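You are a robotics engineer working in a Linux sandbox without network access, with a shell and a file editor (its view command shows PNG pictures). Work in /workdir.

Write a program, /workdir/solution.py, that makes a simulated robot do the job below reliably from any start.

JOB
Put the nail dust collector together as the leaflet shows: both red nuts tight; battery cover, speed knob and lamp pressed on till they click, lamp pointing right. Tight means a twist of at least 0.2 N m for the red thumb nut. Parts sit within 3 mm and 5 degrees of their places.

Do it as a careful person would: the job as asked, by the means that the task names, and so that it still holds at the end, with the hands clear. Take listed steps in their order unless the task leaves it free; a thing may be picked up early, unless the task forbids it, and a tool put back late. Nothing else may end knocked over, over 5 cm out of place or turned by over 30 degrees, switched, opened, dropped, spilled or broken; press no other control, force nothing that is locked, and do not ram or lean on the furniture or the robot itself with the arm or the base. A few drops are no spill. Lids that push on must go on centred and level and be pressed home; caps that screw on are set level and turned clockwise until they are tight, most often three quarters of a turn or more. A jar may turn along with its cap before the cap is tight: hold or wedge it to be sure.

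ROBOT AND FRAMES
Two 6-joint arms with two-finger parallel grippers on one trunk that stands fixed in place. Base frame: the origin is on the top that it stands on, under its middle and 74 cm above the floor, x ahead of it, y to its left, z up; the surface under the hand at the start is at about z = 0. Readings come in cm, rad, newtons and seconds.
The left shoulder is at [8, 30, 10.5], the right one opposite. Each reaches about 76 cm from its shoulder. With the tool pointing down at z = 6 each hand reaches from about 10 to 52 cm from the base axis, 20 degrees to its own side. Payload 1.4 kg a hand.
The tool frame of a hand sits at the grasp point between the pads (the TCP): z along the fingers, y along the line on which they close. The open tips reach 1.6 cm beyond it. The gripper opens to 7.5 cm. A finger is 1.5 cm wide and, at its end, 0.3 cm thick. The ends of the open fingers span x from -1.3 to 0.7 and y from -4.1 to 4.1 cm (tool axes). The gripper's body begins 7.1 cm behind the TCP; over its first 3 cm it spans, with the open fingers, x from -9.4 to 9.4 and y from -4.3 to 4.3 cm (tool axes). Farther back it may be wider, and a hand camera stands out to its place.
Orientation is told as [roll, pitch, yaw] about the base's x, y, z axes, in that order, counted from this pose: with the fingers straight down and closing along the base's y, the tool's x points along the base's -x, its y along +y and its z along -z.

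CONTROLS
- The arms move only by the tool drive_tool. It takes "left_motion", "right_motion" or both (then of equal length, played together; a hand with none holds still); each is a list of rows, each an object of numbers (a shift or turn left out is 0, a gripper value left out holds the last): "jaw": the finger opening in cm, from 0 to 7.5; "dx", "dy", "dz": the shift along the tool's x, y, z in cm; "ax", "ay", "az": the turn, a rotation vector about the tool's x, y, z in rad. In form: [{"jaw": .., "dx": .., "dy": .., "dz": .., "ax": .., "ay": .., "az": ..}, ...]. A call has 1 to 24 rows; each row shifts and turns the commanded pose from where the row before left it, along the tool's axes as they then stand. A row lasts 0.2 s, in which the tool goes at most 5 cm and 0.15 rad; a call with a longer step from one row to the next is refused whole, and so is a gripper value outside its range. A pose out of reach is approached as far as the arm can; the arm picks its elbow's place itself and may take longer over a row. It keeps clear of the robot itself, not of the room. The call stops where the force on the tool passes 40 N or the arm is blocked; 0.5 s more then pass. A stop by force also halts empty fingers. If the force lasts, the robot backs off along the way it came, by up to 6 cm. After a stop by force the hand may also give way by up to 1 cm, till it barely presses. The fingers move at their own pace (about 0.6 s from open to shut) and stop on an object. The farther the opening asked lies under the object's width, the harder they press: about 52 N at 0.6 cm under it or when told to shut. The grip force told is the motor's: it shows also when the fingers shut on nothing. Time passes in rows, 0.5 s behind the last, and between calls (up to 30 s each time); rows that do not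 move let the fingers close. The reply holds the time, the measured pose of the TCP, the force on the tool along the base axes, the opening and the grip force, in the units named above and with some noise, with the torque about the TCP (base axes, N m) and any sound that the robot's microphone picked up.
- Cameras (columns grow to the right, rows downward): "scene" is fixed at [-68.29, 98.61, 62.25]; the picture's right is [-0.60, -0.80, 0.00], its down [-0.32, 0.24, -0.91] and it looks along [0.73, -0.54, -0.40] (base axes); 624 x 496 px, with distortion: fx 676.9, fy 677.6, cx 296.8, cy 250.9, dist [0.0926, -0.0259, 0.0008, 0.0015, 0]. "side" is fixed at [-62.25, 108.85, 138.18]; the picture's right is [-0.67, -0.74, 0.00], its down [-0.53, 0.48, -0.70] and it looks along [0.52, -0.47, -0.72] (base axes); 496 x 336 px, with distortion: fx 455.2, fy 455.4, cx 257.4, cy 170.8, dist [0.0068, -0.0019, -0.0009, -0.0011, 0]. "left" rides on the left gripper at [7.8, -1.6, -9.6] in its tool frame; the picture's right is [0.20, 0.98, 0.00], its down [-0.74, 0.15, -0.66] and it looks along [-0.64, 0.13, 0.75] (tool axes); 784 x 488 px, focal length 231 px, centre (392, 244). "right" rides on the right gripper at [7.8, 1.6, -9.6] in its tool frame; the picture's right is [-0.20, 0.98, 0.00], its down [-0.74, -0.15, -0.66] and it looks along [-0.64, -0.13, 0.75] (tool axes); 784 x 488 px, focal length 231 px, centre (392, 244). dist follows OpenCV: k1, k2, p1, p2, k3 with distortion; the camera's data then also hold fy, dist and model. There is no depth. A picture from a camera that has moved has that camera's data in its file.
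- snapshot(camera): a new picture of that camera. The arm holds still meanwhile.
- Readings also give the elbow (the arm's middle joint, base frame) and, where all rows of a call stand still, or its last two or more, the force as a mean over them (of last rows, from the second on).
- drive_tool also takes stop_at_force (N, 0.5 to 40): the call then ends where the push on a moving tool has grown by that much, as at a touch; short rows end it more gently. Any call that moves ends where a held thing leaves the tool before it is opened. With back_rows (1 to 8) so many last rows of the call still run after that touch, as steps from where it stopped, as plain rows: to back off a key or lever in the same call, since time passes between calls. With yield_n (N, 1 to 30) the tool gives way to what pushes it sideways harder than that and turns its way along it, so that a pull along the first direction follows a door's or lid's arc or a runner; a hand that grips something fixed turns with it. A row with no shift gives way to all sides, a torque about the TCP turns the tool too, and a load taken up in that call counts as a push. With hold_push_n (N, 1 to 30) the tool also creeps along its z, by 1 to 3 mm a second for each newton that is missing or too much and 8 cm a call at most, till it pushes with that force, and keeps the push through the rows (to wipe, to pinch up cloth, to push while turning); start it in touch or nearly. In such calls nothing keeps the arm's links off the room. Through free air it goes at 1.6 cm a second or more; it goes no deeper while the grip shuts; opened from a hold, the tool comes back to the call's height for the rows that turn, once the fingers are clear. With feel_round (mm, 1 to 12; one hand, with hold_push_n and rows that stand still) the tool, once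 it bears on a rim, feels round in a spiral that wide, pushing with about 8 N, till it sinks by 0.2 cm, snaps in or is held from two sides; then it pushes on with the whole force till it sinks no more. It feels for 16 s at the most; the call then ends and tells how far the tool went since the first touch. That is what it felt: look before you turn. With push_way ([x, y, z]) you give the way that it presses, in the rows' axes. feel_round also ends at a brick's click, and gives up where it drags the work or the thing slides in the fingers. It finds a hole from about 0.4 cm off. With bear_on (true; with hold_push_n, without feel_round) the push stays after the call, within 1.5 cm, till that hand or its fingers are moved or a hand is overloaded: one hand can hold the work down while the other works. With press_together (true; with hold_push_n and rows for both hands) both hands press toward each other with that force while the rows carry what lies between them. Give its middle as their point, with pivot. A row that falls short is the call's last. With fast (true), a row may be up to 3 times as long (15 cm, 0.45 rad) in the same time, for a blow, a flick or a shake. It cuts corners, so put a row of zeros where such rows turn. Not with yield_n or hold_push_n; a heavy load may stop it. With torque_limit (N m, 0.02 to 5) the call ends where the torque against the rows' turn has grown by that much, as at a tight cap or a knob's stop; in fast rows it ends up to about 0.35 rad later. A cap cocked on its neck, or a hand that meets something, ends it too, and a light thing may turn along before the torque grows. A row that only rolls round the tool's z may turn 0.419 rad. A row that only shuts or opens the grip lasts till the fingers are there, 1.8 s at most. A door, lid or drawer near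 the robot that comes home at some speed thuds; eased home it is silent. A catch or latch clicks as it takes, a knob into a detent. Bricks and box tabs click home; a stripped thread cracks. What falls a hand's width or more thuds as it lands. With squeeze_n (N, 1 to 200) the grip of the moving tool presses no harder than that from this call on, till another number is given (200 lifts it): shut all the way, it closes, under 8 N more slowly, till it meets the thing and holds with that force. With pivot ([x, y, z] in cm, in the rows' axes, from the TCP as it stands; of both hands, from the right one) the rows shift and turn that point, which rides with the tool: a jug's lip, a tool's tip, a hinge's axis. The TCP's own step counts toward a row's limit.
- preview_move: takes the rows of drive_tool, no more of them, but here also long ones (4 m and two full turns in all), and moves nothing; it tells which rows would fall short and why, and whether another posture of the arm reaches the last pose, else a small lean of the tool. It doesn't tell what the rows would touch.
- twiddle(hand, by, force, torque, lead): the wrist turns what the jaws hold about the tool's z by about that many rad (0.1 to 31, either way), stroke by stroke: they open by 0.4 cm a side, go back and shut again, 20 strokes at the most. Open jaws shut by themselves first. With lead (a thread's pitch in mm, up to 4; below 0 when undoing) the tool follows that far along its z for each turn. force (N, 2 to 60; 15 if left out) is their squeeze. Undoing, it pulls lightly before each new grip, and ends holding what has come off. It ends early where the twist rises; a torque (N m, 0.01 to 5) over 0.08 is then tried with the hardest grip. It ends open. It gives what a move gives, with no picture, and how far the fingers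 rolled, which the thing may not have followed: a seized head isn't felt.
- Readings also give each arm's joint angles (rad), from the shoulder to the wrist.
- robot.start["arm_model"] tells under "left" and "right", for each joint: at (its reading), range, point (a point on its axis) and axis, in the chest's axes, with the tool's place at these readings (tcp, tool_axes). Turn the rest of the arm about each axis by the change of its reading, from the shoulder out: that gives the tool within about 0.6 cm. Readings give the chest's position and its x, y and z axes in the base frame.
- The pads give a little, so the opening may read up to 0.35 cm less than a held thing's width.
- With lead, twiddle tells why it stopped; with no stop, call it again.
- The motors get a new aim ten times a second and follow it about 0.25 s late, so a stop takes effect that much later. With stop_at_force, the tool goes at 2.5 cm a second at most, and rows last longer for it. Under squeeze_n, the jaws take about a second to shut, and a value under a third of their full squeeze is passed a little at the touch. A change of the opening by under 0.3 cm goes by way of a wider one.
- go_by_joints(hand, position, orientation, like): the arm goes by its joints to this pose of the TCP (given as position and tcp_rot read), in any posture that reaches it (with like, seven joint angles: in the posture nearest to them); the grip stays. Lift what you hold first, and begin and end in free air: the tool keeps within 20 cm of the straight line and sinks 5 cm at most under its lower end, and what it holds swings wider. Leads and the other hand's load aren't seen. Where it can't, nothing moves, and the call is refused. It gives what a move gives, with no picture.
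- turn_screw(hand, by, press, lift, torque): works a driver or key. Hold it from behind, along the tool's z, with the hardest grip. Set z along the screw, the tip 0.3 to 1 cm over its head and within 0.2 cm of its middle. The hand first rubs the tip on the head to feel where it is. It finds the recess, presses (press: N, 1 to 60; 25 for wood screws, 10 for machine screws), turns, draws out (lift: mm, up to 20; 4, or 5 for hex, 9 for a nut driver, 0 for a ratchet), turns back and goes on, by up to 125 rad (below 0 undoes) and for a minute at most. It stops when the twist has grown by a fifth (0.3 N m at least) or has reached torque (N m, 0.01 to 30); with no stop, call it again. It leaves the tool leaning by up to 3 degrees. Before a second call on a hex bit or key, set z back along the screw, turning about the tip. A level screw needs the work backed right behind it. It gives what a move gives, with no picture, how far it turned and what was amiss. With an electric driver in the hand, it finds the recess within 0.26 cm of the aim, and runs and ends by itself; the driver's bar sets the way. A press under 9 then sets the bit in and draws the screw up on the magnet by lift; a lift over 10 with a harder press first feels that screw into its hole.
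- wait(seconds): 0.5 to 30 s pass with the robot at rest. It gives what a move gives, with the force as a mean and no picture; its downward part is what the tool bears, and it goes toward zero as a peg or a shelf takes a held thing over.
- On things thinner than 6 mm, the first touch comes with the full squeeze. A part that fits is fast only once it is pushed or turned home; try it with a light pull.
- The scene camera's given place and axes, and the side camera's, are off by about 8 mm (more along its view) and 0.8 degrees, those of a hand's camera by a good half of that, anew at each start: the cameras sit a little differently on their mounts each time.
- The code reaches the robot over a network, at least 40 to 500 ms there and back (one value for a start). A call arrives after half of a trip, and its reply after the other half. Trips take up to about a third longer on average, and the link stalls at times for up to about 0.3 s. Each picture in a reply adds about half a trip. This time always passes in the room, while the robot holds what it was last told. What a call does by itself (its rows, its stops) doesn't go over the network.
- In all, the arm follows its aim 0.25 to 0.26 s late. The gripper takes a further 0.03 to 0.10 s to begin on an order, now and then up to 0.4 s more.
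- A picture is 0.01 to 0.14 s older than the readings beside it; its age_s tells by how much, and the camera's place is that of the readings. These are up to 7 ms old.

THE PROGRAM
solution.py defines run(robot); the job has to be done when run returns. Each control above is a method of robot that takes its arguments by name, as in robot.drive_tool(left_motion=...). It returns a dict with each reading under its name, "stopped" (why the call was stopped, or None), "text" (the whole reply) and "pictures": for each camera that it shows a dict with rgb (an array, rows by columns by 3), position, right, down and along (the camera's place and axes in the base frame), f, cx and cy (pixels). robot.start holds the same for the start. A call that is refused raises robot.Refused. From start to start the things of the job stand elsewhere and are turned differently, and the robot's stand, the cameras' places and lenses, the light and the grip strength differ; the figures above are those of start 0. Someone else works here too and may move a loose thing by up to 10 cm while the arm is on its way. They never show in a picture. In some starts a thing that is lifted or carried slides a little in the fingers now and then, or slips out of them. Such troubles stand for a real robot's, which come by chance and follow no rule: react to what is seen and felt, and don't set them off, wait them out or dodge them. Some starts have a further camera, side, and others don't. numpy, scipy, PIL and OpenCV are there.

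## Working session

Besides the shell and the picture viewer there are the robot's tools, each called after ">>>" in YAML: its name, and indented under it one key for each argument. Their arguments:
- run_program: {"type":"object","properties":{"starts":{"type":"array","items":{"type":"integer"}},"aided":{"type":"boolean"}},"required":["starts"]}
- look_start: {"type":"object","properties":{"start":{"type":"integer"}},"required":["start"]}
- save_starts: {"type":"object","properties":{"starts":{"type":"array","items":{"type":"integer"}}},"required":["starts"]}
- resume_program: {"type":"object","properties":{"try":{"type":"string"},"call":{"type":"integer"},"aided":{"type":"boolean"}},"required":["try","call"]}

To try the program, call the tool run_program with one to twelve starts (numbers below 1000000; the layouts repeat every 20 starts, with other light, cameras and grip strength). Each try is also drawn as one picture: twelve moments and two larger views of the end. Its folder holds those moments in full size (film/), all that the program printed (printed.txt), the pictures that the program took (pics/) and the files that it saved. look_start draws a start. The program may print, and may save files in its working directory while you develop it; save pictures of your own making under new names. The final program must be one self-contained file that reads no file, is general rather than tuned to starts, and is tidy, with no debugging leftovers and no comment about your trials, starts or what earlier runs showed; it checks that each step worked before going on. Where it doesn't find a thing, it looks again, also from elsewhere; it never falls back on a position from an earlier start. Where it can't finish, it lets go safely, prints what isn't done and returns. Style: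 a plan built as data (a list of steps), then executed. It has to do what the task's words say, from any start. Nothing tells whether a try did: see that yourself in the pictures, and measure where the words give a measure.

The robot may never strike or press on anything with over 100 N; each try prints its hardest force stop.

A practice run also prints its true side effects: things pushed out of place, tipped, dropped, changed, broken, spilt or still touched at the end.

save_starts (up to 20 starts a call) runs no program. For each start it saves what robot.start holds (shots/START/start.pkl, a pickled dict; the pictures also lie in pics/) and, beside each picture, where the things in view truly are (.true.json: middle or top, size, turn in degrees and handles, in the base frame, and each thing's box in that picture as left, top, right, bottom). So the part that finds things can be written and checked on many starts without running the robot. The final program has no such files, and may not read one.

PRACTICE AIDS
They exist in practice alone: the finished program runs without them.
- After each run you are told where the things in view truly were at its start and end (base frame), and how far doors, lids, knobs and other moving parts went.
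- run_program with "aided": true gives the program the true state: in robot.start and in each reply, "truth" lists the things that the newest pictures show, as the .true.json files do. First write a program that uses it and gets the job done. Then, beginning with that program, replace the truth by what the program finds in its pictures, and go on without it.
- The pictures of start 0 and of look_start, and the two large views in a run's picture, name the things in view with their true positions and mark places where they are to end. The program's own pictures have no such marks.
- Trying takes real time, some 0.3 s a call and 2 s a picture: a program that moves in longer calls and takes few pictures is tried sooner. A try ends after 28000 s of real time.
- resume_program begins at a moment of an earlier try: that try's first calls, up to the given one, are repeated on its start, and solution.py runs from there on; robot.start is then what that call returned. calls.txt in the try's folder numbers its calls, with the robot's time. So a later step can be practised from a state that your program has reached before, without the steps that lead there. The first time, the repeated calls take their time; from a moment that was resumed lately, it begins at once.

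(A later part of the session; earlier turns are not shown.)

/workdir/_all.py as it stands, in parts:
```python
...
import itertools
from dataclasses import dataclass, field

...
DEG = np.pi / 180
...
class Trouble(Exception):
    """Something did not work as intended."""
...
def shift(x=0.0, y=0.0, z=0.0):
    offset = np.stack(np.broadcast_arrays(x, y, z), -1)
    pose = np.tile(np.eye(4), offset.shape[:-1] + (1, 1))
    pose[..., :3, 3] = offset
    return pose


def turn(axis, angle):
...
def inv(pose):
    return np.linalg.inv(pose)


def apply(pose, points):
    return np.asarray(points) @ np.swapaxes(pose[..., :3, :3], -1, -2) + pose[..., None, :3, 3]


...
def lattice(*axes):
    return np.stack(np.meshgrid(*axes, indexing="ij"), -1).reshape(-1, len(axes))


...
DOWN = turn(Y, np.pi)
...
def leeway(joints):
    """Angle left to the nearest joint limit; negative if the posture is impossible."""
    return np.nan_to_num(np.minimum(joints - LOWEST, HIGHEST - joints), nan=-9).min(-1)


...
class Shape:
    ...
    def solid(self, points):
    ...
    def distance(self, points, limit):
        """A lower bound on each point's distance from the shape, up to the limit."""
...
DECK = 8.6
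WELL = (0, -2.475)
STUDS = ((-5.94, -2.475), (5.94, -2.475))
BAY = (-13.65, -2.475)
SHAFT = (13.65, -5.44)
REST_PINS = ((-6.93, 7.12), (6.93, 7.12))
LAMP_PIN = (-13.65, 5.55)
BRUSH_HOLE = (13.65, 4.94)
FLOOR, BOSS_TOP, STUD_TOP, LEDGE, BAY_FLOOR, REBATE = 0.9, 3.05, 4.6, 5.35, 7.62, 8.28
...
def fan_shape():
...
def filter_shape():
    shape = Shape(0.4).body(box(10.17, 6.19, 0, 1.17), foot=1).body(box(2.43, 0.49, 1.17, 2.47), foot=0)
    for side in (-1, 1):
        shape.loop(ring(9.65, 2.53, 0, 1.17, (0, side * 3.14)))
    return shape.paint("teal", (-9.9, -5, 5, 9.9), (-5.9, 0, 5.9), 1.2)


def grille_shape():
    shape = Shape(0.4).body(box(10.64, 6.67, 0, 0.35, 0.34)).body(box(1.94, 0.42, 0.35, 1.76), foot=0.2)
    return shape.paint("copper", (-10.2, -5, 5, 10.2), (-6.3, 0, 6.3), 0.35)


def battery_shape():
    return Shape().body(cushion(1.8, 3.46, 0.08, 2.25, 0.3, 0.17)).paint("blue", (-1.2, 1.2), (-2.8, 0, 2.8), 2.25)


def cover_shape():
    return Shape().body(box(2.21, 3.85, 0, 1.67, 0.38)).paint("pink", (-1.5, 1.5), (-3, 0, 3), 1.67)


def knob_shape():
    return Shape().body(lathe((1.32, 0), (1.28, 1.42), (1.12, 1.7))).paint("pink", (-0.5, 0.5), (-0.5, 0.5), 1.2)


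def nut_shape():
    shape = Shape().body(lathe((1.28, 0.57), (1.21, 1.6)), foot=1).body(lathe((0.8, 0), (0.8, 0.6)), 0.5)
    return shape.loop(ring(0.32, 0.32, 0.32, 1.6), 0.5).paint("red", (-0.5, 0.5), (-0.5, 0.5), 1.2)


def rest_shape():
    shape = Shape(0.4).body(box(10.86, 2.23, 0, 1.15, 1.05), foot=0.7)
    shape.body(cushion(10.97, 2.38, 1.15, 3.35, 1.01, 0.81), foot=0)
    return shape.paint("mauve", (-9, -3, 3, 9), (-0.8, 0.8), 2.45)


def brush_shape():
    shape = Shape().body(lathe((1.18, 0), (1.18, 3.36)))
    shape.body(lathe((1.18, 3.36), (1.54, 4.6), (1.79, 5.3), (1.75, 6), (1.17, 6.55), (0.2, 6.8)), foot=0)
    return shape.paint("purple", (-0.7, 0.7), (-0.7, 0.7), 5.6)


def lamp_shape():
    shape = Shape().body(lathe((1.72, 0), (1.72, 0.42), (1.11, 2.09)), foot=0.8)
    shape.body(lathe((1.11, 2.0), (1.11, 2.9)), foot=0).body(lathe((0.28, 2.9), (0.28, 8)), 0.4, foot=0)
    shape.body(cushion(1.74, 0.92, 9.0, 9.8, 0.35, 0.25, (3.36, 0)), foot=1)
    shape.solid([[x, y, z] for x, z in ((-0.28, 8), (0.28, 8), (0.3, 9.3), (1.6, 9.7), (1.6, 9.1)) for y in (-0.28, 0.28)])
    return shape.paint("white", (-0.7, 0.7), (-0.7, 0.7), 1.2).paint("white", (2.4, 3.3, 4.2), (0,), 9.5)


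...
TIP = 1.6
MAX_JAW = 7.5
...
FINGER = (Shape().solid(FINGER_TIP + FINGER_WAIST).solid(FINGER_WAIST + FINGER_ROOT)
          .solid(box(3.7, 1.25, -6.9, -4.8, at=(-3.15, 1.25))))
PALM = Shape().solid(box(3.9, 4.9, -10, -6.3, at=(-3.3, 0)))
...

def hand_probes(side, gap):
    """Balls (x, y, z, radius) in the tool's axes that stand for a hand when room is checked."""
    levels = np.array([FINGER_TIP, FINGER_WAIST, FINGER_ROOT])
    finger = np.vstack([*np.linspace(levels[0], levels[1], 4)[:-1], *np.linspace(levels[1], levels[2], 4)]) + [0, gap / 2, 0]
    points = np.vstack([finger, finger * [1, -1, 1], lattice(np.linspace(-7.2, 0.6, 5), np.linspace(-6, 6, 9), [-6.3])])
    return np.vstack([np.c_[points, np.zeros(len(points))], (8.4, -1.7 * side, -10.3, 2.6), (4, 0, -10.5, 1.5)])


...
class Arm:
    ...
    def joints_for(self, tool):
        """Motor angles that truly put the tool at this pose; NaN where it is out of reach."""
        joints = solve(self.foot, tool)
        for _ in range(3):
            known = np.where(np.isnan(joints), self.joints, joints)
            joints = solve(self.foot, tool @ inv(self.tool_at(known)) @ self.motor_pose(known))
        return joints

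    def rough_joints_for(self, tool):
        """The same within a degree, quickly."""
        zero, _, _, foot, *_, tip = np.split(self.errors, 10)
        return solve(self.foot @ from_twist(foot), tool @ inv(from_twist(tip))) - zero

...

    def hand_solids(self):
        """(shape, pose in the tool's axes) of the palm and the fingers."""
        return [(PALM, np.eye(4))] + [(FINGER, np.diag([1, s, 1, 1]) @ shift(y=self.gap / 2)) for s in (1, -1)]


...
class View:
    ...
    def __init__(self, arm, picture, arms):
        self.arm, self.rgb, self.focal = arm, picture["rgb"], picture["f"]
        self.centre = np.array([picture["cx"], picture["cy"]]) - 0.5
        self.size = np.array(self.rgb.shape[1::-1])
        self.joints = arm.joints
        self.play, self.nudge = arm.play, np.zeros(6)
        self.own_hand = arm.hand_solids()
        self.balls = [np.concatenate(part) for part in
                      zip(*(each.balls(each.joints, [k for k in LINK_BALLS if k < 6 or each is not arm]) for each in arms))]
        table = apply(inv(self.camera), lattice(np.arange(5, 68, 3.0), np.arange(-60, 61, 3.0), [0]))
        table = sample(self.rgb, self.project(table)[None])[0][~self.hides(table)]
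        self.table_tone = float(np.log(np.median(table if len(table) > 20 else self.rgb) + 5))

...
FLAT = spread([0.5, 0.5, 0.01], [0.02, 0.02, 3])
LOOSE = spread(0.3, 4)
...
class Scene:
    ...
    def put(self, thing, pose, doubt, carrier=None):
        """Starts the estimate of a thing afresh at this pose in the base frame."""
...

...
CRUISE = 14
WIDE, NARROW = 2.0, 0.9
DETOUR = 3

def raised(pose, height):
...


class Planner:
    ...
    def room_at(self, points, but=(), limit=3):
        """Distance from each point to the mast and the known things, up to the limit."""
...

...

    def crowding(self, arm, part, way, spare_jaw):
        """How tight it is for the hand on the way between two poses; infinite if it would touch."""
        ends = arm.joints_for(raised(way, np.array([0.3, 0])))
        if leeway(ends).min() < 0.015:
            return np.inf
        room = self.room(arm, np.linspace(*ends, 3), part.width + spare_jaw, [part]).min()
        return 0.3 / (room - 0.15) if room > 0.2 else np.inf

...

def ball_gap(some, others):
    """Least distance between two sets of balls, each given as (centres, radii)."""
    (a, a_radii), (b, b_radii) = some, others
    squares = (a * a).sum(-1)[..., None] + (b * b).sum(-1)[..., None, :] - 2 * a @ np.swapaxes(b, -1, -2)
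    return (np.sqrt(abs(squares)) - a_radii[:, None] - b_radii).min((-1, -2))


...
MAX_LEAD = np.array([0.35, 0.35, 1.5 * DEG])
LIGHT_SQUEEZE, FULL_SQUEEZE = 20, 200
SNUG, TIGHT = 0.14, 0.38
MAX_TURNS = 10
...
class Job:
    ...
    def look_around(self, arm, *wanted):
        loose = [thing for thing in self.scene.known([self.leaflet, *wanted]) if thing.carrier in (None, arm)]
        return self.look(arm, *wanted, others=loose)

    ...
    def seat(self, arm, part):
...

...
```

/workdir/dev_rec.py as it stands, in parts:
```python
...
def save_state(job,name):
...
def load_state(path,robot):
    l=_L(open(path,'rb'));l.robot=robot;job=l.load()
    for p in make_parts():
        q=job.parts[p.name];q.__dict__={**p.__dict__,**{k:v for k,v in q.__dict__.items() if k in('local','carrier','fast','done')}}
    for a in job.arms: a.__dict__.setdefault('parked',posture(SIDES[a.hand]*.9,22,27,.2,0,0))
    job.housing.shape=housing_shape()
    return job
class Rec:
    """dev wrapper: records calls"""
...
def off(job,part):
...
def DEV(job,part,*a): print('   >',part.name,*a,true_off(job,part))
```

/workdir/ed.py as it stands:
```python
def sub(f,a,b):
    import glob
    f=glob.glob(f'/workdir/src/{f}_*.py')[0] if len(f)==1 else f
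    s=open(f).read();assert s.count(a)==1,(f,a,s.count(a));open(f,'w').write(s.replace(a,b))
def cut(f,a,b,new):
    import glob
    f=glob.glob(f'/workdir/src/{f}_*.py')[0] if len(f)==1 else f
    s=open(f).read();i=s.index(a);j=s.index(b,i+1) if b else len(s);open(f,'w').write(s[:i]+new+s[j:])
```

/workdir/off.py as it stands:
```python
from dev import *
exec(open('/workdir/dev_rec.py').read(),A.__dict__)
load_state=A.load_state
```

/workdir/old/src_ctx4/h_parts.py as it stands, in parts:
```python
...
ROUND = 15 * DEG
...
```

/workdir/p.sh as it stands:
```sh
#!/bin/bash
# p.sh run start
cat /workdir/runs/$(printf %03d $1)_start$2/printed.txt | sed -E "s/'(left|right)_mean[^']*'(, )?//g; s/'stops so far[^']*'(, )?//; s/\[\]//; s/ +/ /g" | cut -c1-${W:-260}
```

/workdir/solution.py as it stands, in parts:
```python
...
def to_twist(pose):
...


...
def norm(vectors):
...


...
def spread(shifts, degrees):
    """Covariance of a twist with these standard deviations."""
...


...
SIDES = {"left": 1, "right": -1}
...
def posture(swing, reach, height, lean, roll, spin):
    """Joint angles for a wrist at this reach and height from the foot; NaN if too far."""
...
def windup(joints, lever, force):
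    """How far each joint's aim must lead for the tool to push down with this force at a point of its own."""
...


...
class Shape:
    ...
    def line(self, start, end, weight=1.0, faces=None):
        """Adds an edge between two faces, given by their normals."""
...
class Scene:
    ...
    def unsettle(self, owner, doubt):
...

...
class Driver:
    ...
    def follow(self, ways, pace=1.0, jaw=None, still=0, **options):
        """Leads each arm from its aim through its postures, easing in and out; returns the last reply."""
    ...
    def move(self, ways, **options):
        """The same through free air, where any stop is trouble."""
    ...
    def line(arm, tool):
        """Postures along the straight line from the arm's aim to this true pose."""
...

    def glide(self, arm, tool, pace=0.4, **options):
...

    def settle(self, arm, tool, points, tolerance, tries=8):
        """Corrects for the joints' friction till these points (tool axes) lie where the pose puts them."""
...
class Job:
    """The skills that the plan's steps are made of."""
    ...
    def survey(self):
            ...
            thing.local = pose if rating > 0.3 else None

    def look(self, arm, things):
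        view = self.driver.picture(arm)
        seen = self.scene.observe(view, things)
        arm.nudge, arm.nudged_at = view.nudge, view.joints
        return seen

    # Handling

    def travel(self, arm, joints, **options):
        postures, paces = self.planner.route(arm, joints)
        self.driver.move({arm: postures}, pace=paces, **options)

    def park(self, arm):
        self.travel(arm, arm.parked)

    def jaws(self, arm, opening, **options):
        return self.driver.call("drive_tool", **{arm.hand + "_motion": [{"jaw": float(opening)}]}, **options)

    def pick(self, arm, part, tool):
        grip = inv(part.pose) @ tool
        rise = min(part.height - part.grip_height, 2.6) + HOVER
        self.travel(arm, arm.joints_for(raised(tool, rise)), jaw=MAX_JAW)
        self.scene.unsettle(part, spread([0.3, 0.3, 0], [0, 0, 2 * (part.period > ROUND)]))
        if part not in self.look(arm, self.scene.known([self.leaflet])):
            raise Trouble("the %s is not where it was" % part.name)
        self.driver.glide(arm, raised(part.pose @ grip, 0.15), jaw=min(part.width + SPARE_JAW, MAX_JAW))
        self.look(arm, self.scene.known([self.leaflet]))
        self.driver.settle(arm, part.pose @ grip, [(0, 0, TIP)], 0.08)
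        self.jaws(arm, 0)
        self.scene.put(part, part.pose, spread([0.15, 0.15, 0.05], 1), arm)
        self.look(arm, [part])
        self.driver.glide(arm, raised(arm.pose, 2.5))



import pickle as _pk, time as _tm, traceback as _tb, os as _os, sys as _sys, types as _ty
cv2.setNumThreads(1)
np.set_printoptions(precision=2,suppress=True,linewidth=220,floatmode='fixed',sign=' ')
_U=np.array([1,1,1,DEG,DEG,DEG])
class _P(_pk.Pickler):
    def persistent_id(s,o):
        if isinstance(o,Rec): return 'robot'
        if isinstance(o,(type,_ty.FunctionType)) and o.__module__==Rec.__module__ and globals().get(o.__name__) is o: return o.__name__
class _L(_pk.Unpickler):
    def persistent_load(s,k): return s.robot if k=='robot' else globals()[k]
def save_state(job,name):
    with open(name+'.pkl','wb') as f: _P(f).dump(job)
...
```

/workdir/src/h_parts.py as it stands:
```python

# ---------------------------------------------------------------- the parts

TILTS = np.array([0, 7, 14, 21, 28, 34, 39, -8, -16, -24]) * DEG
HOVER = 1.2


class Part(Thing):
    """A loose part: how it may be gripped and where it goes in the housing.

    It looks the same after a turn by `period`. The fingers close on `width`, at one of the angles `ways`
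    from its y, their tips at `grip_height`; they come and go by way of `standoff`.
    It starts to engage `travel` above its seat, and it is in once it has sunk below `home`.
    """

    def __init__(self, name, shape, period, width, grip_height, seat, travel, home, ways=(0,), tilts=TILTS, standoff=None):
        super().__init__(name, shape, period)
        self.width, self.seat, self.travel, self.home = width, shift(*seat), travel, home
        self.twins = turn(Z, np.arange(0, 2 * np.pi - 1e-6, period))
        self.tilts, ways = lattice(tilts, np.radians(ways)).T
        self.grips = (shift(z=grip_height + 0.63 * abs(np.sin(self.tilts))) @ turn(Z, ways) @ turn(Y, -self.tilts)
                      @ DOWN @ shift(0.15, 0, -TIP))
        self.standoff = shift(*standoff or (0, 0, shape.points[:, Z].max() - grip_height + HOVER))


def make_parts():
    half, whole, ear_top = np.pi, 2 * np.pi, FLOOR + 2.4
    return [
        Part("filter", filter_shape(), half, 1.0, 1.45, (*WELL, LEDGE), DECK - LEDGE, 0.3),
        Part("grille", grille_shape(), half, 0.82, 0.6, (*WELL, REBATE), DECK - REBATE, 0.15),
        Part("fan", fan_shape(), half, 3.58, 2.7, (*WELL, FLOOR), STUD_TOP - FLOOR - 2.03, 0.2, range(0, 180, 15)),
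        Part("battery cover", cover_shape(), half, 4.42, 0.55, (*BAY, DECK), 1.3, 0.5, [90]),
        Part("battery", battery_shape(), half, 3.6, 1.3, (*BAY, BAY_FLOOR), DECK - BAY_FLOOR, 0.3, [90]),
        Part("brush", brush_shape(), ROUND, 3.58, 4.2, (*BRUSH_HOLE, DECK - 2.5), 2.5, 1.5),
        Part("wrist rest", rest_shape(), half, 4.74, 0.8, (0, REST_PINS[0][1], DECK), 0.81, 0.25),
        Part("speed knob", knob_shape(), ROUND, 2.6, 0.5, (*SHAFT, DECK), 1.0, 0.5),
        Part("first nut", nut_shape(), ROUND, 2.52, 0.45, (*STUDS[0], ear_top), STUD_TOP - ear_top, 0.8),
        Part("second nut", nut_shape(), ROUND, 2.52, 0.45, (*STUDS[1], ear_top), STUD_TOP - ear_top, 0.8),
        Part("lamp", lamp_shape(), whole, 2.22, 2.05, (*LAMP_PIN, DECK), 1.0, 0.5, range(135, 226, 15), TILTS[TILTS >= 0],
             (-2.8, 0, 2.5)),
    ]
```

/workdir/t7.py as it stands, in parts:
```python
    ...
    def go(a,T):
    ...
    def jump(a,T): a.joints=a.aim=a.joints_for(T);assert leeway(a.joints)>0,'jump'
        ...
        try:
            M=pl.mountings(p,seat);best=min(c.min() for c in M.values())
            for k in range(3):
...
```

```bash
cd /workdir && ls runs/018_start11/film runs/024_start10/film; cat crop.py; python -c "
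from PIL import Image
print(Image.open('runs/024_start10/film.png').size)"
```

```text
runs/018_start11/film:
00_0s.png
01_20s.png
02_50s.png
03_98s.png
04_122s.png
05_149s.png
06_187s.png
07_223s.png
08_269s.png
09_320s.png
10_406s.png
11_468s.png

runs/024_start10/film:
00_357s.png
01_376s.png
02_399s.png
03_422s.png
04_445s.png
05_471s.png
06_471s.png
07_497s.png
08_523s.png
09_552s.png
10_582s.png
11_592s.png
# crop.py run starts thing x y z half k count
from lk import *
def crops(run,starts,name,p,half,k,count,over=(1,0),maxd=17):
    out=[]
    for s in starts:
        for l in looks(run,s):
            if name not in l['poses']: continue
            c=apply(inv(l['camera'])@l['poses'][name],[p])[0];u=np.array([783,487])-(c[:2]/c[2]*l.get('f',230.6)+[391.5,243.5])
            if c[2]>2 and norm(c)<maxd and half<u[0]<783-half and 215<u[1]<487-half: out.append((l,u))
    ims=[]
    for i in np.linspace(0,len(out)-1,count).astype(int):
        l,u=out[i];x,y=((u-half)*k).astype(int)
        for o in over: ims.append(render(l,k,o)[y:y+int(2*half*k),x:x+int(2*half*k)])
    return ims
(1280, 1000)
```

View /workdir/runs/021_start10/film.png

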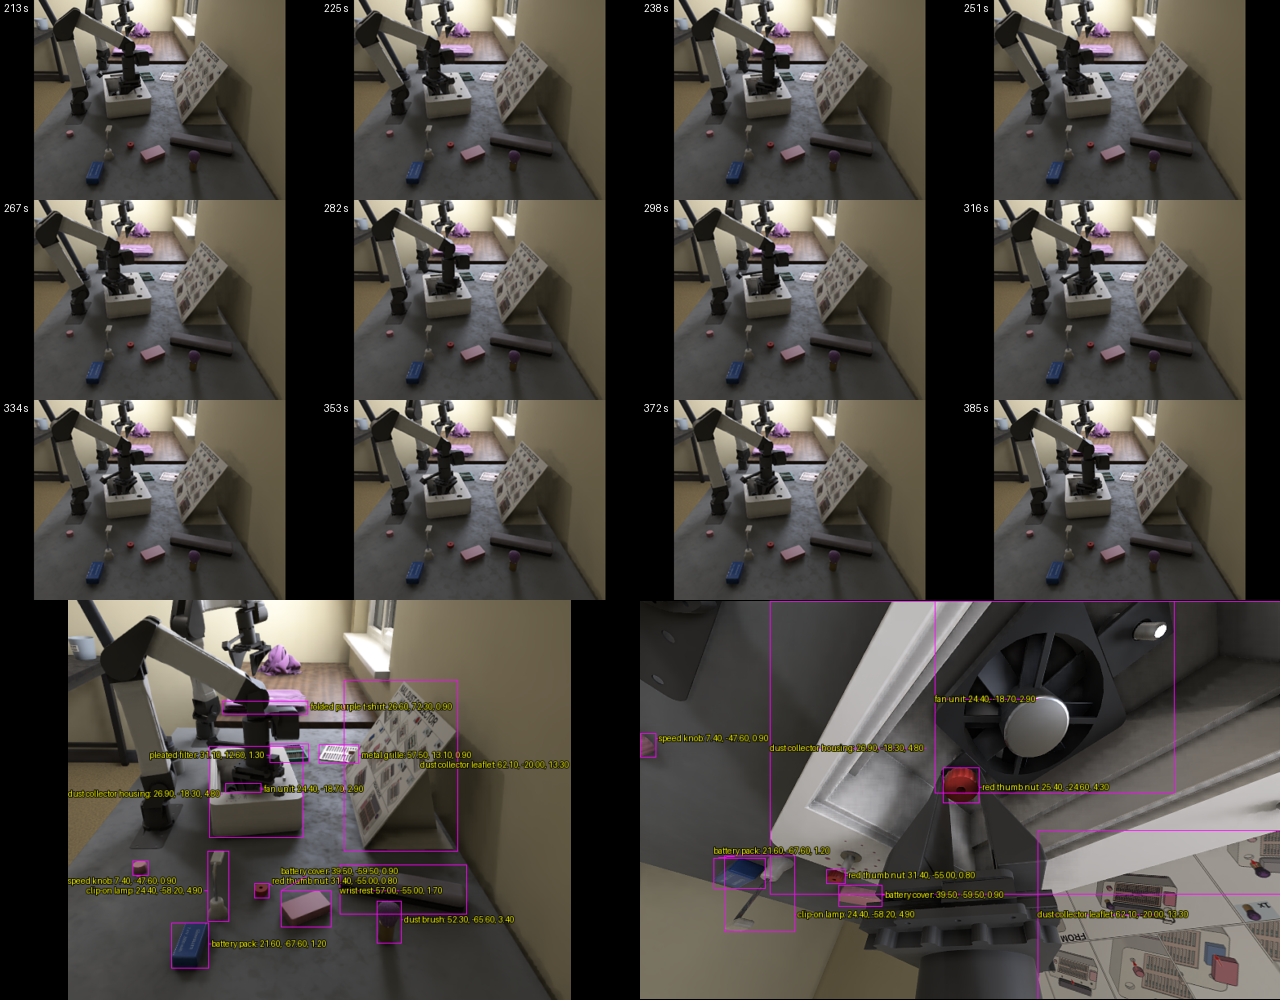

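```bash
cd /workdir && cat > e1.py <<'EOF'
from ed import *
sub('d','''    points = np.vstack([finger, finger * [1, -1, 1], lattice(np.linspace(-7.2, 0.6, 5), np.linspace(-6, 6, 9), [-6.3])])
''','''    palm = lattice(np.linspace(-7.2, 0.6, 5), np.linspace(-1, 1, 9) * max(4.9, gap / 2 + 2.5), [-6.3])
    points = np.vstack([finger, finger * [1, -1, 1], palm])
''')
cut('d','''
    def hand_solids(self):''',None,'')
sub('d','def hand_probes(','''def hand_solids(gap):
    """(shape, pose in the tool's axes) of the palm and the fingers."""
    return [(PALM, np.eye(4))] + [(FINGER, np.diag([1, side, 1, 1]) @ shift(y=gap / 2)) for side in (1, -1)]


def hand_probes(''')
sub('e','arm.hand_solids()','hand_solids(arm.gap)')
open('src/h_parts.py','w').write('''

# ---------------------------------------------------------------- the parts

TILTS = np.array([0, 7, 14, 21, 28, 34, 39, -8, -16, -24]) * DEG
ROLLS = np.array([0, 6, -6, 11, -11, 16, -16]) * DEG
HOVER = 1.2
WIDE, NARROW = 1.8, 0.9


@dataclass
class Grip:
    """The tool's pose on a part, the shift by which the hand comes and goes, and the width between the fingers."""
    pose: np.ndarray
    standoff: np.ndarray
    width: float

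    @property
    def tilt(self):
        return np.arccos(min(-self.pose[Z, Z], 1))

    def opening(self, spare):
        return min(self.width + spare, MAX_JAW)

    def ways(self, poses, rolls=0.0):
        """Pairs of tool poses, on the part and at the standoff, with the hand leaning sideways by the rolls."""
        tool = shift(z=0.35 * self.width * np.sin(np.abs(rolls))) @ self.pose @ shift(z=1) @ turn(X, rolls) @ shift(z=-1)
        return np.stack([poses @ tool, poses @ self.standoff @ tool], -3)


def grips_on(shape, width, height, degrees=(0,)):
    """The grips with the tips at this height, closing at these angles from y, that keep the hand off the shape."""
    grips, rise = [], shape.points[:, Z].max() - height + HOVER
    above = shape.points[shape.points[:, Z] > height + 4]
    for tilt, way in lattice(TILTS, np.radians(degrees)):
        pose = shift(z=height + 0.63 * abs(np.sin(tilt))) @ turn(Z, way) @ turn(Y, -tilt) @ DOWN @ shift(0.15, 0, -TIP)
        aside = -3.3 * np.sign(np.cos(way) - 0.9) * np.array([np.cos(way), np.sin(way)])
        if all((solid.distance(apply(inv(pose @ at), above), 1) > 0.12).all() for solid, at in hand_solids(width)):
            grips.append(Grip(pose, shift(*aside, 5 if np.cos(way) > 0.9 else 2.5) if len(above) else shift(z=rise), width))
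    return grips


class Part(Thing):
    """A loose part: how it may be gripped and where it goes in the housing.

    It looks the same after a turn by `period`. It starts to engage `travel` above its seat,
    and it is in once it has sunk below `home`.
    """

    def __init__(self, name, shape, period, seat, travel, home, *holds):
        super().__init__(name, shape, period)
        self.seat, self.travel, self.home = shift(*seat), travel, home
        self.twins = turn(Z, np.arange(0, 2 * np.pi - 1e-6, period))
        self.grips = [grip for hold in holds for grip in grips_on(shape, *hold)]
        self.grip = None


def make_parts():
    half, whole, ear_top = np.pi, 2 * np.pi, FLOOR + 2.4
    return [
        Part("filter", filter_shape(), half, (*WELL, LEDGE), DECK - LEDGE, 0.3, (1.0, 1.45), (4.86, 1.45, [90])),
        Part("grille", grille_shape(), half, (*WELL, REBATE), DECK - REBATE, 0.15, (0.82, 0.6), (3.88, 0.6, [90])),
        Part("fan", fan_shape(), half, (*WELL, FLOOR), STUD_TOP - FLOOR - 2.03, 0.2, (3.58, 2.7, range(0, 180, 15))),
        Part("battery cover", cover_shape(), half, (*BAY, DECK), 1.3, 0.5, (4.42, 0.55, [90])),
        Part("battery", battery_shape(), half, (*BAY, BAY_FLOOR), DECK - BAY_FLOOR, 0.3, (3.6, 1.3, [90]), (6.92, 1.3)),
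        Part("brush", brush_shape(), ROUND, (*BRUSH_HOLE, DECK - 2.5), 2.5, 1.5, (3.58, 4.2)),
        Part("wrist rest", rest_shape(), half, (0, REST_PINS[0][1], DECK), 0.81, 0.25, (4.74, 0.8)),
        Part("speed knob", knob_shape(), ROUND, (*SHAFT, DECK), 1.0, 0.5, (2.6, 0.5)),
        Part("first nut", nut_shape(), ROUND, (*STUDS[0], ear_top), STUD_TOP - ear_top, 0.8, (2.52, 0.5)),
        Part("second nut", nut_shape(), ROUND, (*STUDS[1], ear_top), STUD_TOP - ear_top, 0.8, (2.52, 0.5)),
        Part("lamp", lamp_shape(), whole, (*LAMP_PIN, DECK), 1.0, 0.5, (2.22, 2.15, range(0, 360, 15))),
    ]
''')
sub('i','WIDE, NARROW = 2.0, 0.9\n','')
cut('i','    def crowding(','def ball_gap','''    def crowding(self, arm, part, way, opening):
        """How tight it is for the hand on the way between two poses; infinite if it would touch."""
        ends = arm.joints_for(raised(way, np.array([0.3, 0])))
        if leeway(ends).min() < 0.015:
            return np.inf
        room = self.room(arm, np.linspace(*ends, 3), opening, [part]).min()
        return 0.3 / (room - 0.15) if room > 0.2 else np.inf

    def best_way(self, arm, part, ways, opening, tolls=0, bound=np.inf):
        """The least cost under the bound among these pairs of tool poses, and which pair has it."""
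        strains, best = strain(arm, ways) + tolls, (np.inf, 0)
        for k in np.argsort(strains, None):
            if strains.flat[k] + 0.2 >= min(best[0], bound):
                break
            index = np.unravel_index(k, strains.shape)
            best = min(best, (strains[index] + self.crowding(arm, part, ways[index], opening), k))
        return best[0], np.unravel_index(best[1], strains.shape)

    def placing(self, arm, part, poses, grip):
        """The cost of putting the part at the best of these poses with this grip, and that pose."""
        ways = grip.ways(poses)
        tolls = strain(arm, raised(ways[:, :1], part.travel + HOVER)) / 2 + 2 * grip.tilt + 1 / (MAX_JAW - grip.width)
        cost, index = self.best_way(arm, part, ways, grip.opening(NARROW), tolls)
        return cost, poses[index]

    def mountings(self, part, seat):
        """(cost, arm, grip) for each way to put the part on its seat, best first."""
        return sorted(((self.placing(arm, part, seat @ part.twins, grip)[0], arm, grip)
                       for arm in self.scene.arms for grip in part.grips), key=lambda option: option[0])

    def picking(self, part, pose, options):
        """The best of these (toll, arm, grip) for a part at this pose: cost, arm, the grip as it then lies, and roll."""
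        best = np.inf, None, None, 0
        rolls = ROLLS[:1] if isinstance(part.carrier, Thing) else ROLLS
        for toll, arm, grip in options:
            tolls = toll + 2 * grip.tilt + 12 * abs(rolls) + 1 / (MAX_JAW - grip.width)
            cost, (t, r) = self.best_way(arm, part, grip.ways(pose @ part.twins[:, None], rolls), grip.opening(WIDE), tolls, best[0])
            if cost < best[0]:
                best = cost, arm, replace(grip, pose=part.twins[t] @ grip.pose), rolls[r]
        return best

    def resting_place(self, arm, part, mountings):
        """A free place on the table for the held part, from where it can be taken with a grip that suits its seat."""
        poses = shift(*lattice(np.arange(16, 50, 3.0), np.arange(-42, 43, 3.0)).T)[:, None] @ turn(Z, np.arange(12) * np.pi / 6)
        room = self.room_at(apply(poses, part.shape.outline), [part], 7).min(-1)
        costs = strain(arm, part.grip.ways(poses)) + np.where(room > 1.5, 6 / np.maximum(room, 1), np.inf)
        poses, costs = poses[costs < np.inf], costs[costs < np.inf]
        onward = [toll + strain(other, grip.ways(poses[:, None] @ part.twins[::len(part.twins) // 6 + 1])).min(1)
                  for toll, other, grip in mountings[:5]]
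        best = np.inf, None
        for k in np.argsort(costs + np.min(onward, 0).clip(0, 20))[:30]:
            cost = costs[k] + self.placing(arm, part, poses[[k]], part.grip)[0] + min(self.picking(part, poses[k], mountings[:5])[0], 20)
            if cost < best[0]:
                best = cost, poses[k]
        if best[1] is None:
            raise Trouble("there is no place to put the %s down" % part.name)
        return best[1]

    def stroke(self, arm, part, axis):
        """The longest run of angles, in clockwise order, through which the hand can swing round a part on this axis."""
        grip = part.grips[0]
        x, y, _ = apply(inv(axis), arm.foot[None, :3, 3])[0]
        angles = np.arctan2(-y, -x) - np.arange(-23, 24) * 6 * DEG
        joints = [arm.joints_for(raised(tools, 0.3)) for tools in np.swapaxes(grip.ways(axis @ turn(Z, angles)), 0, 1)]
        free = leeway(np.array(joints)).min(0) > 0.04
        if free.any():
            free[free] = self.room(arm, joints[0][free], grip.opening(NARROW), [part]) > 0.6
        return angles[free & (np.cumsum(~free) == np.bincount(np.cumsum(~free), free).argmax())]


def strain(arm, ways):
    """How awkward these runs of tool poses are for the joints; infinite if out of reach."""
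    joints = arm.rough_joints_for(ways)
    spare = leeway(joints).min(-1) - 0.02
    stretch = np.maximum(0.8 - joints[..., 2].min(-1), 0)
    return np.where(spare > 0.01, 0.06 / np.maximum(spare, 0.01) + 0.1 * abs(joints[..., 0, 5]) + 2 * stretch, np.inf)


''')
sub('a','dataclass, field','dataclass, replace')
EOF
python e1.py; python - <<'EOF'
from ed import *
cut('/workdir/t7.py','            M=pl.mountings','        except','''            M=pl.mountings(p,seat);best=M[0][0];O=[(min(c,best+DETOUR),a,g) for c,a,g in M]
            for k in range(3):
                c,a,g,r=pl.picking(p,p.pose,O);assert a,'nopick %.1f'%best;txt+=f"{a.hand[0]}{g.tilt/DEG:.0f}"+(f"/{r/DEG:.0f}" if r else '')+'L'*(g.width!=p.grips[0].width)+(f"w{np.arctan2(-g.pose[0,1],g.pose[1,1])/DEG:.0f}" if n=='lamp' else '')+(f"({c:.0f})" if c>6.5 else '')
                W=g.ways(p.pose,r);a.gap=g.opening(WIDE);go(a,W[1]);jump(a,W[0]);a.gap=g.width;jump(a,raised(a.pose,2));sc.put(p,a.pose@inv(g.pose),FLAT,a);p.grip=g
                c,P=pl.placing(a,p,seat@p.twins,g)
                if c<best+DETOUR+1: break
                P=pl.resting_place(a,p,M);go(a,raised(P,HOVER)@g.pose);sc.put(p,P,FLAT);a.gap=g.opening(NARROW);jump(a,g.ways(P)[1]);txt+='~'
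            else: raise Trouble('loop')
            go(a,raised(P,p.travel+HOVER)@g.pose);jump(a,P@g.pose);txt+=f" {c:.1f}"
            sc.put(p,P,FLAT,H);a.gap=g.opening(NARROW);jump(a,g.ways(P)[1])
            if 'nut' in n: txt+=f" S{max(len(pl.stroke(a,p,seat)) for a in arms)*6-6}"
            if n[-4:] in('lamp','over','knob'): c,a,g,r=pl.picking(p,P,[(6*g.tilt,a,g) for _,a,g in M]);txt+=f" P{g.tilt/DEG:.0f}" if a else ' NOPRESS'
''')
EOF
export OMP_NUM_THREADS=1 OPENBLAS_NUM_THREADS=1; cat > all7.sh <<'EOF'
export OMP_NUM_THREADS=1 OPENBLAS_NUM_THREADS=1
python t7.py 0 1 2 3 4 5 6 7 8 9 > /tmp/a.txt 2>&1 &
sleep 1; python t7.py 10 11 12 13 14 15 16 17 18 19 > /tmp/b.txt 2>&1; wait; cat /tmp/a.txt /tmp/b.txt
EOF
bash all7.sh
```

```text
0 23 fan l0 0.7|nut r34 2.5 S126|nut r0~l0 0.9 S126|fil l0 0.9|gri l21L 1.4|bat l14 1.7|cov r0~l0 1.5 P0|kno l0 1.5 P0|res r28(8)~l0 3.3|lam r21w-0 1.6 P0|bru l21 1.5
1 14 fan l0 0.8|nut l0 0.9 S144|nut r39/11(8) 2.7 S108|fil l0 0.9|gri l21L 1.5|bat r8~l0 1.5|cov l21 1.7 P0|kno l7 1.3 P0|res r0(7)~l16 2.4|lam r0w-0~l8w-150 1.7 P0|bru r39 2.0
2 14 fan r0 0.8|nut r0 0.9 S174|nut r0 1.0 S102|fil l14 1.4|gri l14 1.6|bat r0 1.4|cov r0 1.3 P0|kno r7 1.3 P0|res r8/-16(7) 2.0|lam r0w-150 1.8 P0|bru r21 1.8
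3 12 fan r0 1.1|nut r0 1.6 S84|nut r0 1.3 S174|fil l0L 1.1|gri l0 1.0|bat r28 2.2|cov r28 2.1 P7|kno r14 1.5 P0|res r8/-6 1.8|lam r16w105 2.3 P16|bru r14 1.6
4 29 fan l0 0.7|nut r24/6(7)~l0 0.9 S198|nut l21 1.5 S66|fil l0 0.8|gri l21 1.4|bat r28 2.2|cov r28 2.1 P0|kno r0~l14 1.5 P8|res l0 1.5|lam r0w150~l34w30 2.7 P34|bru l14 !!NO FREE WAY FOR THE LEFT ARM
5 17 fan l0 0.8|nut r39 3.1 S150|nut l7 1.2 S108|fil l0 0.9|gri l14L 1.3|bat l0/6 1.5|cov l7 1.4 P0|kno l0 1.5 P0|res r7(7)~l8 2.1|lam r0w150~l0w-150 1.7 P0|bru r28 1.7
6 17 fan l0 0.7|nut l0 0.9 S132|nut l0 1.0 S120|fil l0 0.9|gri l34L 1.9|bat l34 2.3|cov r0~l0 1.4 P0|kno l0 1.2 P0|res r0~l0 2.1|lam r0w150~l8w-135 1.6 P0|bru r28 1.6
7 18 fan l0 0.7|nut l34 2.0 S138|nut l0 1.0 S114|fil l0 0.9|gri l8 1.3|bat l34/11L(10) 4.1|cov l21 1.7 P0|kno l7 1.2 P0|res r24/-6(9)~l0 2.0|lam r0w-0~l0w-150 1.8 P0|bru l14 1.7
8 20 fan l0 0.8|nut l0 0.9 S162|nut l0 1.0 S96|fil l0 0.8|gri l0 1.0|bat r0~l0 1.4|cov r0~l0 1.3 P0|kno r14 1.4 P0|res r39/-6(8)~l0 1.8|lam r0w-0~l0w180 1.5 P0|bru r21 1.6
9 15 fan r0 0.9|nut l0 0.9 S168|nut r28 1.8 S108|fil l0 1.0|gri l21 1.5|bat r7 1.5|cov r7 1.4 P0|kno r14 1.5 P0|res r24 2.8|lam r0w-0~l0w-150 1.7 P0|bru r28 2.3
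10 15 fan r0 0.7|nut r0 1.0 S108|nut r0 0.9 S144|fil r14 1.3|gri l28 1.6|bat r0 1.6|cov r0 1.5 P0|kno r0 1.3 P0|res r28 2.5|lam r7w180 1.9 P7|bru r34 2.1
11 15 fan r0 0.9|nut r0 1.3 S180|nut r0 1.0 S174|fil l21 1.5|gri l21 1.6|bat r28 2.5|cov r28 2.3 P7|kno r0 1.2 P0|res r21 2.2|lam r0w150~l34w15 2.0 P16|bru r14 1.4
12 13 fan r0 0.8|nut r21 1.5 S120|nut r0 0.9 S186|fil l0 1.2|gri l7L 1.3|bat r21 2.7|cov r16 2.2 P14|kno r0 1.2 P0|res r7 1.4|lam r24w90 3.5 P24|bru r7 1.7
13 24 fan r0 0.7|nut r0 1.0 S102|nut r16/-16(8) 1.7 S150|fil r0 0.8|gri l34 2.1|bat r0 1.7|cov r0 1.6 P0|kno r0 1.2 P0|res r34 !!NO FREE WAY FOR THE RIGHT ARM|lam r24/-6w135(8)~l28w-0 1.9 P8|bru r14 1.6
14 14 fan l0 0.8|nut l0 1.0 S198|nut l0 0.9 S168|fil l0 0.8|gri l21 1.5|bat r0 2.0|cov r7 1.7 P0|kno l28 1.8 P0|res r28 1.9|lam r8w-135 1.6 P7|bru l14 2.8
15 14 fan r0 1.1|nut r0 1.5 S72|nut r0 1.3 S192|fil l0 0.8|gri l0 1.1|bat l28 2.6|cov r21 1.9 P8|kno r14 1.8 P0|res r21 2.2|lam r28w-0(7)~r16w120 2.0 P8|bru r14 1.5
16 19 fan l0 0.7|nut l8 1.3 S144|nut l0 1.0 S108|fil l0 0.8|gri l7L 1.1|bat r8~l0 1.5|cov r0~l0 1.3 P0|kno l14 1.4 P0|res r16/6(8)~l0 2.0|lam r0w-0~l0w-150 1.6 P0|bru l14 1.7
17 14 fan l0 0.8|nut l21 1.5 S120|nut l0 1.0 S138|fil l0 1.0|gri l7L 1.1|bat r16 2.4|cov r16 2.3 P7|kno l7 1.4 P0|res r39 2.2|lam r34w30 !!NO FREE WAY FOR THE RIGHT ARM|bru r39~l7 1.3
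18 17 fan r0 1.0|nut r0 1.3 S114|nut r0 1.2 S192|fil l7 1.0|gri l7 1.1|bat r14 2.2|cov r21 1.9 P14|kno r14 1.5 P0|res r24 2.2|lam r0w165~r8w120 2.1 P8|bru r7 1.5
19 16 fan r0 0.8|nut r34 2.4 S84|nut r0 0.9 S180|fil r7 0.9|gri l21L 1.6|bat r0 2.2|cov r0 2.1 P0|kno r0 1.2 P0|res r34/6 2.1|lam r16w90 2.2 P7|bru r21 2.2
```

```bash
cd /workdir && cat > e1.py <<'EOF'
from ed import *
cut('k','    # Handling',None,'''    # Handling

    def check_grip(self, arm, part):
        if not -0.5 < arm.gap - part.grip.width < 0.35:
            raise Trouble("the %s is not in the fingers" % part.name)

    def reach(self, arm, part, grip, roll=0.0):
        """Brings the open fingers round a part."""
        part.grip = grip
        self.travel(arm, arm.joints_for(grip.ways(part.pose, roll)[1]), short=8)
        self.jaws(arm, grip.opening(WIDE))
        self.look_around(arm)
        self.travel(arm, arm.joints_for(grip.ways(part.pose, roll)[1]))
        self.scene.unsettle(part, FLAT / 50)
        self.look_around(arm, part)
        self.driver.glide(arm, raised(grip.ways(part.pose, roll)[0], 0.1))
        self.look_around(arm)
        self.driver.settle(arm, grip.ways(part.pose, roll)[0], 0.1)

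    def clasp(self, arm, part, squeeze=FULL_SQUEEZE):
        self.jaws(arm, 0, squeeze_n=squeeze)
        self.check_grip(arm, part)

    def pick(self, arm, part, grip, roll):
        self.reach(arm, part, grip, roll)
        self.jaws(arm, 0, squeeze_n=FULL_SQUEEZE)
        aligned = grip.ways(part.pose, roll)[0] @ inv(grip.pose)
        self.scene.put(part, aligned, spread([0.15, 0.15, 0.06], 1.2) + LOOSE * abs(roll) / 0.2, arm)
        self.driver.glide(arm, raised(arm.pose, 2))
        self.check_grip(arm, part)
        self.look(arm, part)

    def let_go(self, arm, part):
        self.driver.follow({arm: arm.joints})
        self.jaws(arm, part.grip.opening(NARROW))
        self.driver.glide(arm, part.pose @ part.grip.standoff @ inv(part.pose) @ arm.pose)

    def set_down(self, arm, part, pose):
        self.travel(arm, arm.joints_for(raised(pose, HOVER) @ inv(part.local)))
        self.look_around(arm, part)
        self.driver.follow({arm: self.driver.line(arm, raised(pose, -0.35) @ inv(part.local))}, pace=0.1)
        self.scene.put(part, pose, FLAT / 2)
        self.let_go(arm, part)
        self.look_around(arm, part)

    def fetch(self, part):
        """Gets the part into a hand that can mount it, if need be by way of the table; returns its place in the housing."""
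        mountings = self.planner.mountings(part, self.housing.pose @ part.seat)
        detour = mountings[0][0] + DETOUR
        for _ in range(3):
            if part.carrier not in self.arms:
                _, arm, grip, roll = self.planner.picking(part, part.pose, [(min(cost, detour), *how) for cost, *how in mountings])
                if arm is None:
                    raise Trouble("the %s or its seat is out of reach" % part.name)
                DEV(self, part, "PICK", arm.hand, grip.tilt / DEG, roll / DEG, grip.width)
                self.pick(arm, part, grip, roll)
            arm, part.grip = part.carrier, replace(part.grip, pose=inv(part.local))
            cost, pose = self.planner.placing(arm, part, self.housing.pose @ part.seat @ part.twins, part.grip)
            if cost < detour + 1.5:
                return inv(self.housing.pose) @ pose
            self.set_down(arm, part, self.planner.resting_place(arm, part, mountings))
        raise Trouble("no grip on the %s suits its seat" % part.name)

    def insert(self, arm, part, place):
        """Lowers the part into its place; where it lands on a rim, it is lifted and tried at the likeliest spot left."""
        spots = lattice(*[np.linspace(-0.4, 0.4, 21)] * 2)
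        chances = (1 + (norm(spots) / 0.18) ** 2) ** -2
        lead = np.zeros(3)

        def at(level):
            x, y, yaw = np.r_[spots[chances.argmax()], 0] + lead
            return arm.joints_for(self.housing.pose @ shift(x, y, level) @ place @ turn(Z, yaw) @ inv(part.local))

        def offset():
            pose = inv(self.housing.pose) @ part.pose
            return np.r_[(pose - place)[:3, 3], to_twist(inv(place) @ pose)[5]]

        self.travel(arm, at(part.travel + HOVER), short=8)
        self.look(arm, self.housing, part)
        self.travel(arm, at(part.travel + HOVER))
        self.look(arm, self.housing, part)
        lift = []
        for _ in range(45):
            before = offset()[Z]
            engaged = before < part.travel - 0.4
            self.driver.follow({arm: lift + [at(before - 0.55 - 0.15 * engaged)]}, pace=0.1)
            self.check_grip(arm, part)
            blocked, lift = offset()[Z] > before - 0.12, []
            if blocked:
                self.scene.unsettle(self.housing, FLAT / 400)
                self.scene.unsettle(part, spread([0.02, 0.02, 0.01], 0.3))
                self.look(arm, others=[self.housing, part])
            x, y, height, yaw = offset()
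            DEV(self, part, "ins", offset() / [1, 1, 1, DEG], spots[chances.argmax()], lead / [1, 1, DEG], blocked)
            if blocked and height < part.home:
                return
            if blocked or not engaged:
                lead = np.clip(lead + 0.55 * (np.r_[spots[chances.argmax()], 0] - [x, y, yaw]), -MAX_LEAD, MAX_LEAD)
            if blocked:
                chances *= 1 - 0.8 * np.exp(-(norm(spots - [x, y]) / 0.07) ** 2)
                lift = [at(height + 0.45)]
        raise Trouble("the %s does not go in" % part.name)

    def push(self, arm, part, force):
        lever = (inv(arm.pose) @ part.pose)[:3, 3]
        return self.driver.follow({arm: arm.joints + windup(arm.joints, lever, force)}, pace=0.2)

    # The kinds of step

    def place(self, part):
        place = self.fetch(part)
        arm = part.carrier
        self.insert(arm, part, place)
        self.scene.put(part, part.pose, spread(0.12, 1), self.housing)
        self.let_go(arm, part)
        self.look(arm, self.housing, part)
        DEV(self, part, "PLACED", off(self, part) / _U)

    def press(self, part):
        options = [(4 * grip.tilt, arm, grip) for arm in self.arms for grip in part.grips]
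        _, arm, grip, _ = self.planner.picking(part, part.pose, options)
        if arm is None:
            raise Trouble("the %s is out of reach" % part.name)
        self.reach(arm, part, grip)
        self.clasp(arm, part)
        for force in range(8, 40, 5):
            reply = self.push(arm, part, force)
            DEV(self, part, "push", force)
            if "click" in reply["text"]:
                break
        self.let_go(arm, part)
        self.scene.unsettle(part, spread([0.05, 0.05, 0.2], 1))
        self.look(arm, self.housing, part)
        DEV(self, part, "PRESSED", off(self, part) / _U)

    def tighten(self, part):
        """Runs a nut down in strokes with a light grip, then tightens it bit by bit with the full grip."""
        def tools(angles, level):
            return self.housing.pose @ part.seat @ shift(z=level) @ turn(Z, angles) @ grip.pose

        arm, angles = max(((arm, self.planner.stroke(arm, part, self.housing.pose @ part.seat)) for arm in self.arms),
                          key=lambda option: len(option[1]))
        if len(angles) < 4:
            raise Trouble("there is no room to turn the %s" % part.name)
        DEV(self, part, "stroke", arm.hand, angles[[0, -1]] / DEG)
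        grip = part.grip = part.grips[0]
        now, snug = angles.mean(), False
        self.travel(arm, arm.joints_for(grip.standoff @ tools(now, 0.8)))
        self.jaws(arm, grip.opening(WIDE))
        self.look(arm, self.housing, part)
        self.driver.glide(arm, tools(now, 0.3))
        for stroke in range(int(MAX_TURNS * 2 * np.pi / np.ptp(angles))):
            self.jaws(arm, grip.opening(NARROW))
            self.driver.move({arm: arm.joints_for(tools(np.linspace(now, angles[0], 12), 0.25))})
            if stroke % 3 == 0:
                self.scene.unsettle(self.housing, FLAT / 100)
                self.look(arm, others=[self.housing])
            self.driver.settle(arm, tools(angles[0], 0.25), 0.17)
            self.clasp(arm, part, FULL_SQUEEZE if snug else LIGHT_SQUEEZE)
            for piece in np.array_split(arm.joints_for(tools(angles[1:], 0.1)), len(angles) - 1 if snug else 1):
                self.driver.follow({arm: piece})
                if snug and arm.torque[Z] > TIGHT:
                    self.scene.put(part, self.housing.pose @ part.seat, spread(0.05, 1), self.housing)
                    return self.let_go(arm, part)
            snug, now = arm.torque[Z] > SNUG, angles[-1]
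            DEV(self, part, "stroke", stroke, arm.torque, snug)
        raise Trouble("the %s does not get tight" % part.name)
''')
sub('k','if thing.carrier in (None, arm)]','if thing.carrier in (None, arm)]')
open('src/l_plan.py','w').write('''

# ---------------------------------------------------------------- the plan

PLAN = [
    (Job.place, "fan"),
    (Job.place, "first nut"),
    (Job.tighten, "first nut"),
    (Job.place, "second nut"),
    (Job.tighten, "second nut"),
    (Job.place, "filter"),
    (Job.place, "grille"),
    (Job.place, "battery"),
    (Job.place, "battery cover"),
    (Job.press, "battery cover"),
    (Job.place, "speed knob"),
    (Job.press, "speed knob"),
    (Job.place, "wrist rest"),
    (Job.place, "lamp"),
    (Job.press, "lamp"),
    (Job.place, "brush"),
]
''')
sub('/workdir/dev_rec.py',"('local','carrier','fast','done')","('local','carrier','grip')")
EOF
python e1.py; cat > x12.py <<'EOF'
def run(robot):
    R=Rec(robot);job=load_state('/workdir/runs/008_start10/survey.pkl',R);R.n=41
    for a in job.arms: a.parked=posture(SIDES[a.hand] * 1.0, 21, 31, 0.4, 0, 0)
    job.driver.move({a:a.parked for a in job.arms})
    for k,(skill,name) in list(enumerate(PLAN))[5:]:
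        print('=== STEP',k,skill.__name__,name,_tm.process_time());save_state(job,f's{k}')
        try: skill(job,job.parts[name])
        except Exception as e:
            _tb.print_exc(file=_sys.stdout);save_state(job,'fail');break
    print(' '*2500)
EOF
cat src/*.py dev_rec.py x12.py > solution.py
```

```text
(no output)
```

>>> resume_program:
  try: "008_start10"
  call: 41
  aided: true

```text
start 10: the program ran to its end; ended at 109 s after 17 calls; force stops 0; side effects: dc filter is still touched; picture: runs/025_start10/film.png
truly, at the start (base frame, cm): dust collector housing middle [26.4, -17.9, 4.8], turned -76.0 degrees; fan unit middle [22.1, -44.1, 2.0], turned 178.0 degrees; pleated filter middle [31.1, 12.6, 1.3], turned -168.0 degrees; metal grille middle [57.5, 13.1, 0.9], turned 165.0 degrees; battery pack middle [21.6, -67.6, 1.2], turned 177.0 degrees; dust brush middle [52.3, -65.6, 3.4], turned -10.0 degrees; wrist rest middle [57.0, -55.0, 1.7], turned -17.0 degrees; red thumb nut middle [31.4, -55.0, 0.8], turned 51.0 degrees; red thumb nut middle [47.9, -25.7, 0.8], turned -137.0 degrees; battery cover middle [39.5, -59.5, 0.9], turned -62.0 degrees; speed knob middle [7.4, -47.6, 0.9], turned -156.0 degrees; clip-on lamp middle [24.4, -58.2, 4.9], turned 88.0 degrees
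truly, at the end (base frame, cm): dust collector housing middle [26.4, -17.9, 4.8], turned -76.0 degrees; fan unit middle [22.1, -44.1, 2.0], turned 178.0 degrees; pleated filter middle [25.7, -16.7, 18.7], turned -82.0 degrees; metal grille middle [57.5, 13.1, 0.9], turned 165.0 degrees; battery pack middle [21.6, -67.6, 1.2], turned 177.0 degrees; dust brush middle [52.3, -65.6, 3.4], turned -10.0 degrees; wrist rest middle [57.0, -55.0, 1.7], turned -17.0 degrees; red thumb nut middle [31.4, -55.0, 0.8], turned 51.0 degrees; red thumb nut middle [47.9, -25.7, 0.8], turned -137.0 degrees; battery cover middle [39.5, -59.5, 0.9], turned -62.0 degrees; speed knob middle [7.4, -47.6, 0.9], turned -156.0 degrees; clip-on lamp middle [24.4, -58.2, 4.9], turned 88.0 degrees; folded purple t-shirt middle [26.6, 72.3, 0.9], turned -91.0 degrees; dust collector leaflet middle [62.1, -20.0, 13.3], turned -90.0 degrees
```

```bash
cd /workdir; W=200 ./p.sh 25 10 | grep -v '^ #' | head -120
```

```text
=== STEP 5 place filter 0.878681599
STATE s5 call 42
 > filter PICK right 14.0 0.0 1.0 T[-28.46 14.41] z-5.35 yaw-92 tilt0
 look #46 nudge [ 0.10 -0.11 -0.02 0.09 0.10 -0.15] housing 0.89/0.60/744| filter 0.88/0.83/1453| grille 0.90/0.70/348| rest 0.90/0.44/107| nut 0.79/0.74/119
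 look #48 nudge [ 0.05 0.02 -0.07 0.26 0.13 -0.16] filter 0.90/0.74/2039| housing 0.85/0.48/568| grille 0.81/0.56/103
 look #50 nudge [ 0.05 0.03 -0.07 0.23 0.15 -0.09] housing 0.90/0.43/451| filter 0.89/0.65/2214| grille 0.91/0.50/71
 look #56 nudge [ 0.00 0.00 0.00 0.00 0.00 0.00] filter 0.88/0.66/1975[-0.02 0.00 -0.05 0.02 -0.08 0.02]
Traceback (most recent call last):
 File "solution.py", line 1648, in run
 try: skill(job,job.parts[name])
 ~~~~~^^^^^^^^^^^^^^^^^^^^^
 File "solution.py", line 1497, in place
 self.insert(arm, part, place)
 ~~~~~~~~~~~^^^^^^^^^^^^^^^^^^
 File "solution.py", line 1463, in insert
 self.look(arm, self.housing, part)
 ~~~~~~~~~^^^^^^^^^^^^^^^^^^^^^^^^^
 File "solution.py", line 1619, in _dev_look
 try: r=_look(s,arm,*a,**k)
 ~~~~~^^^^^^^^^^^^^^
 File "solution.py", line 1358, in look
 raise Missing(thing)
<run_path>.Missing: the housing does not show where it should be
STATE fail call 58
 
```

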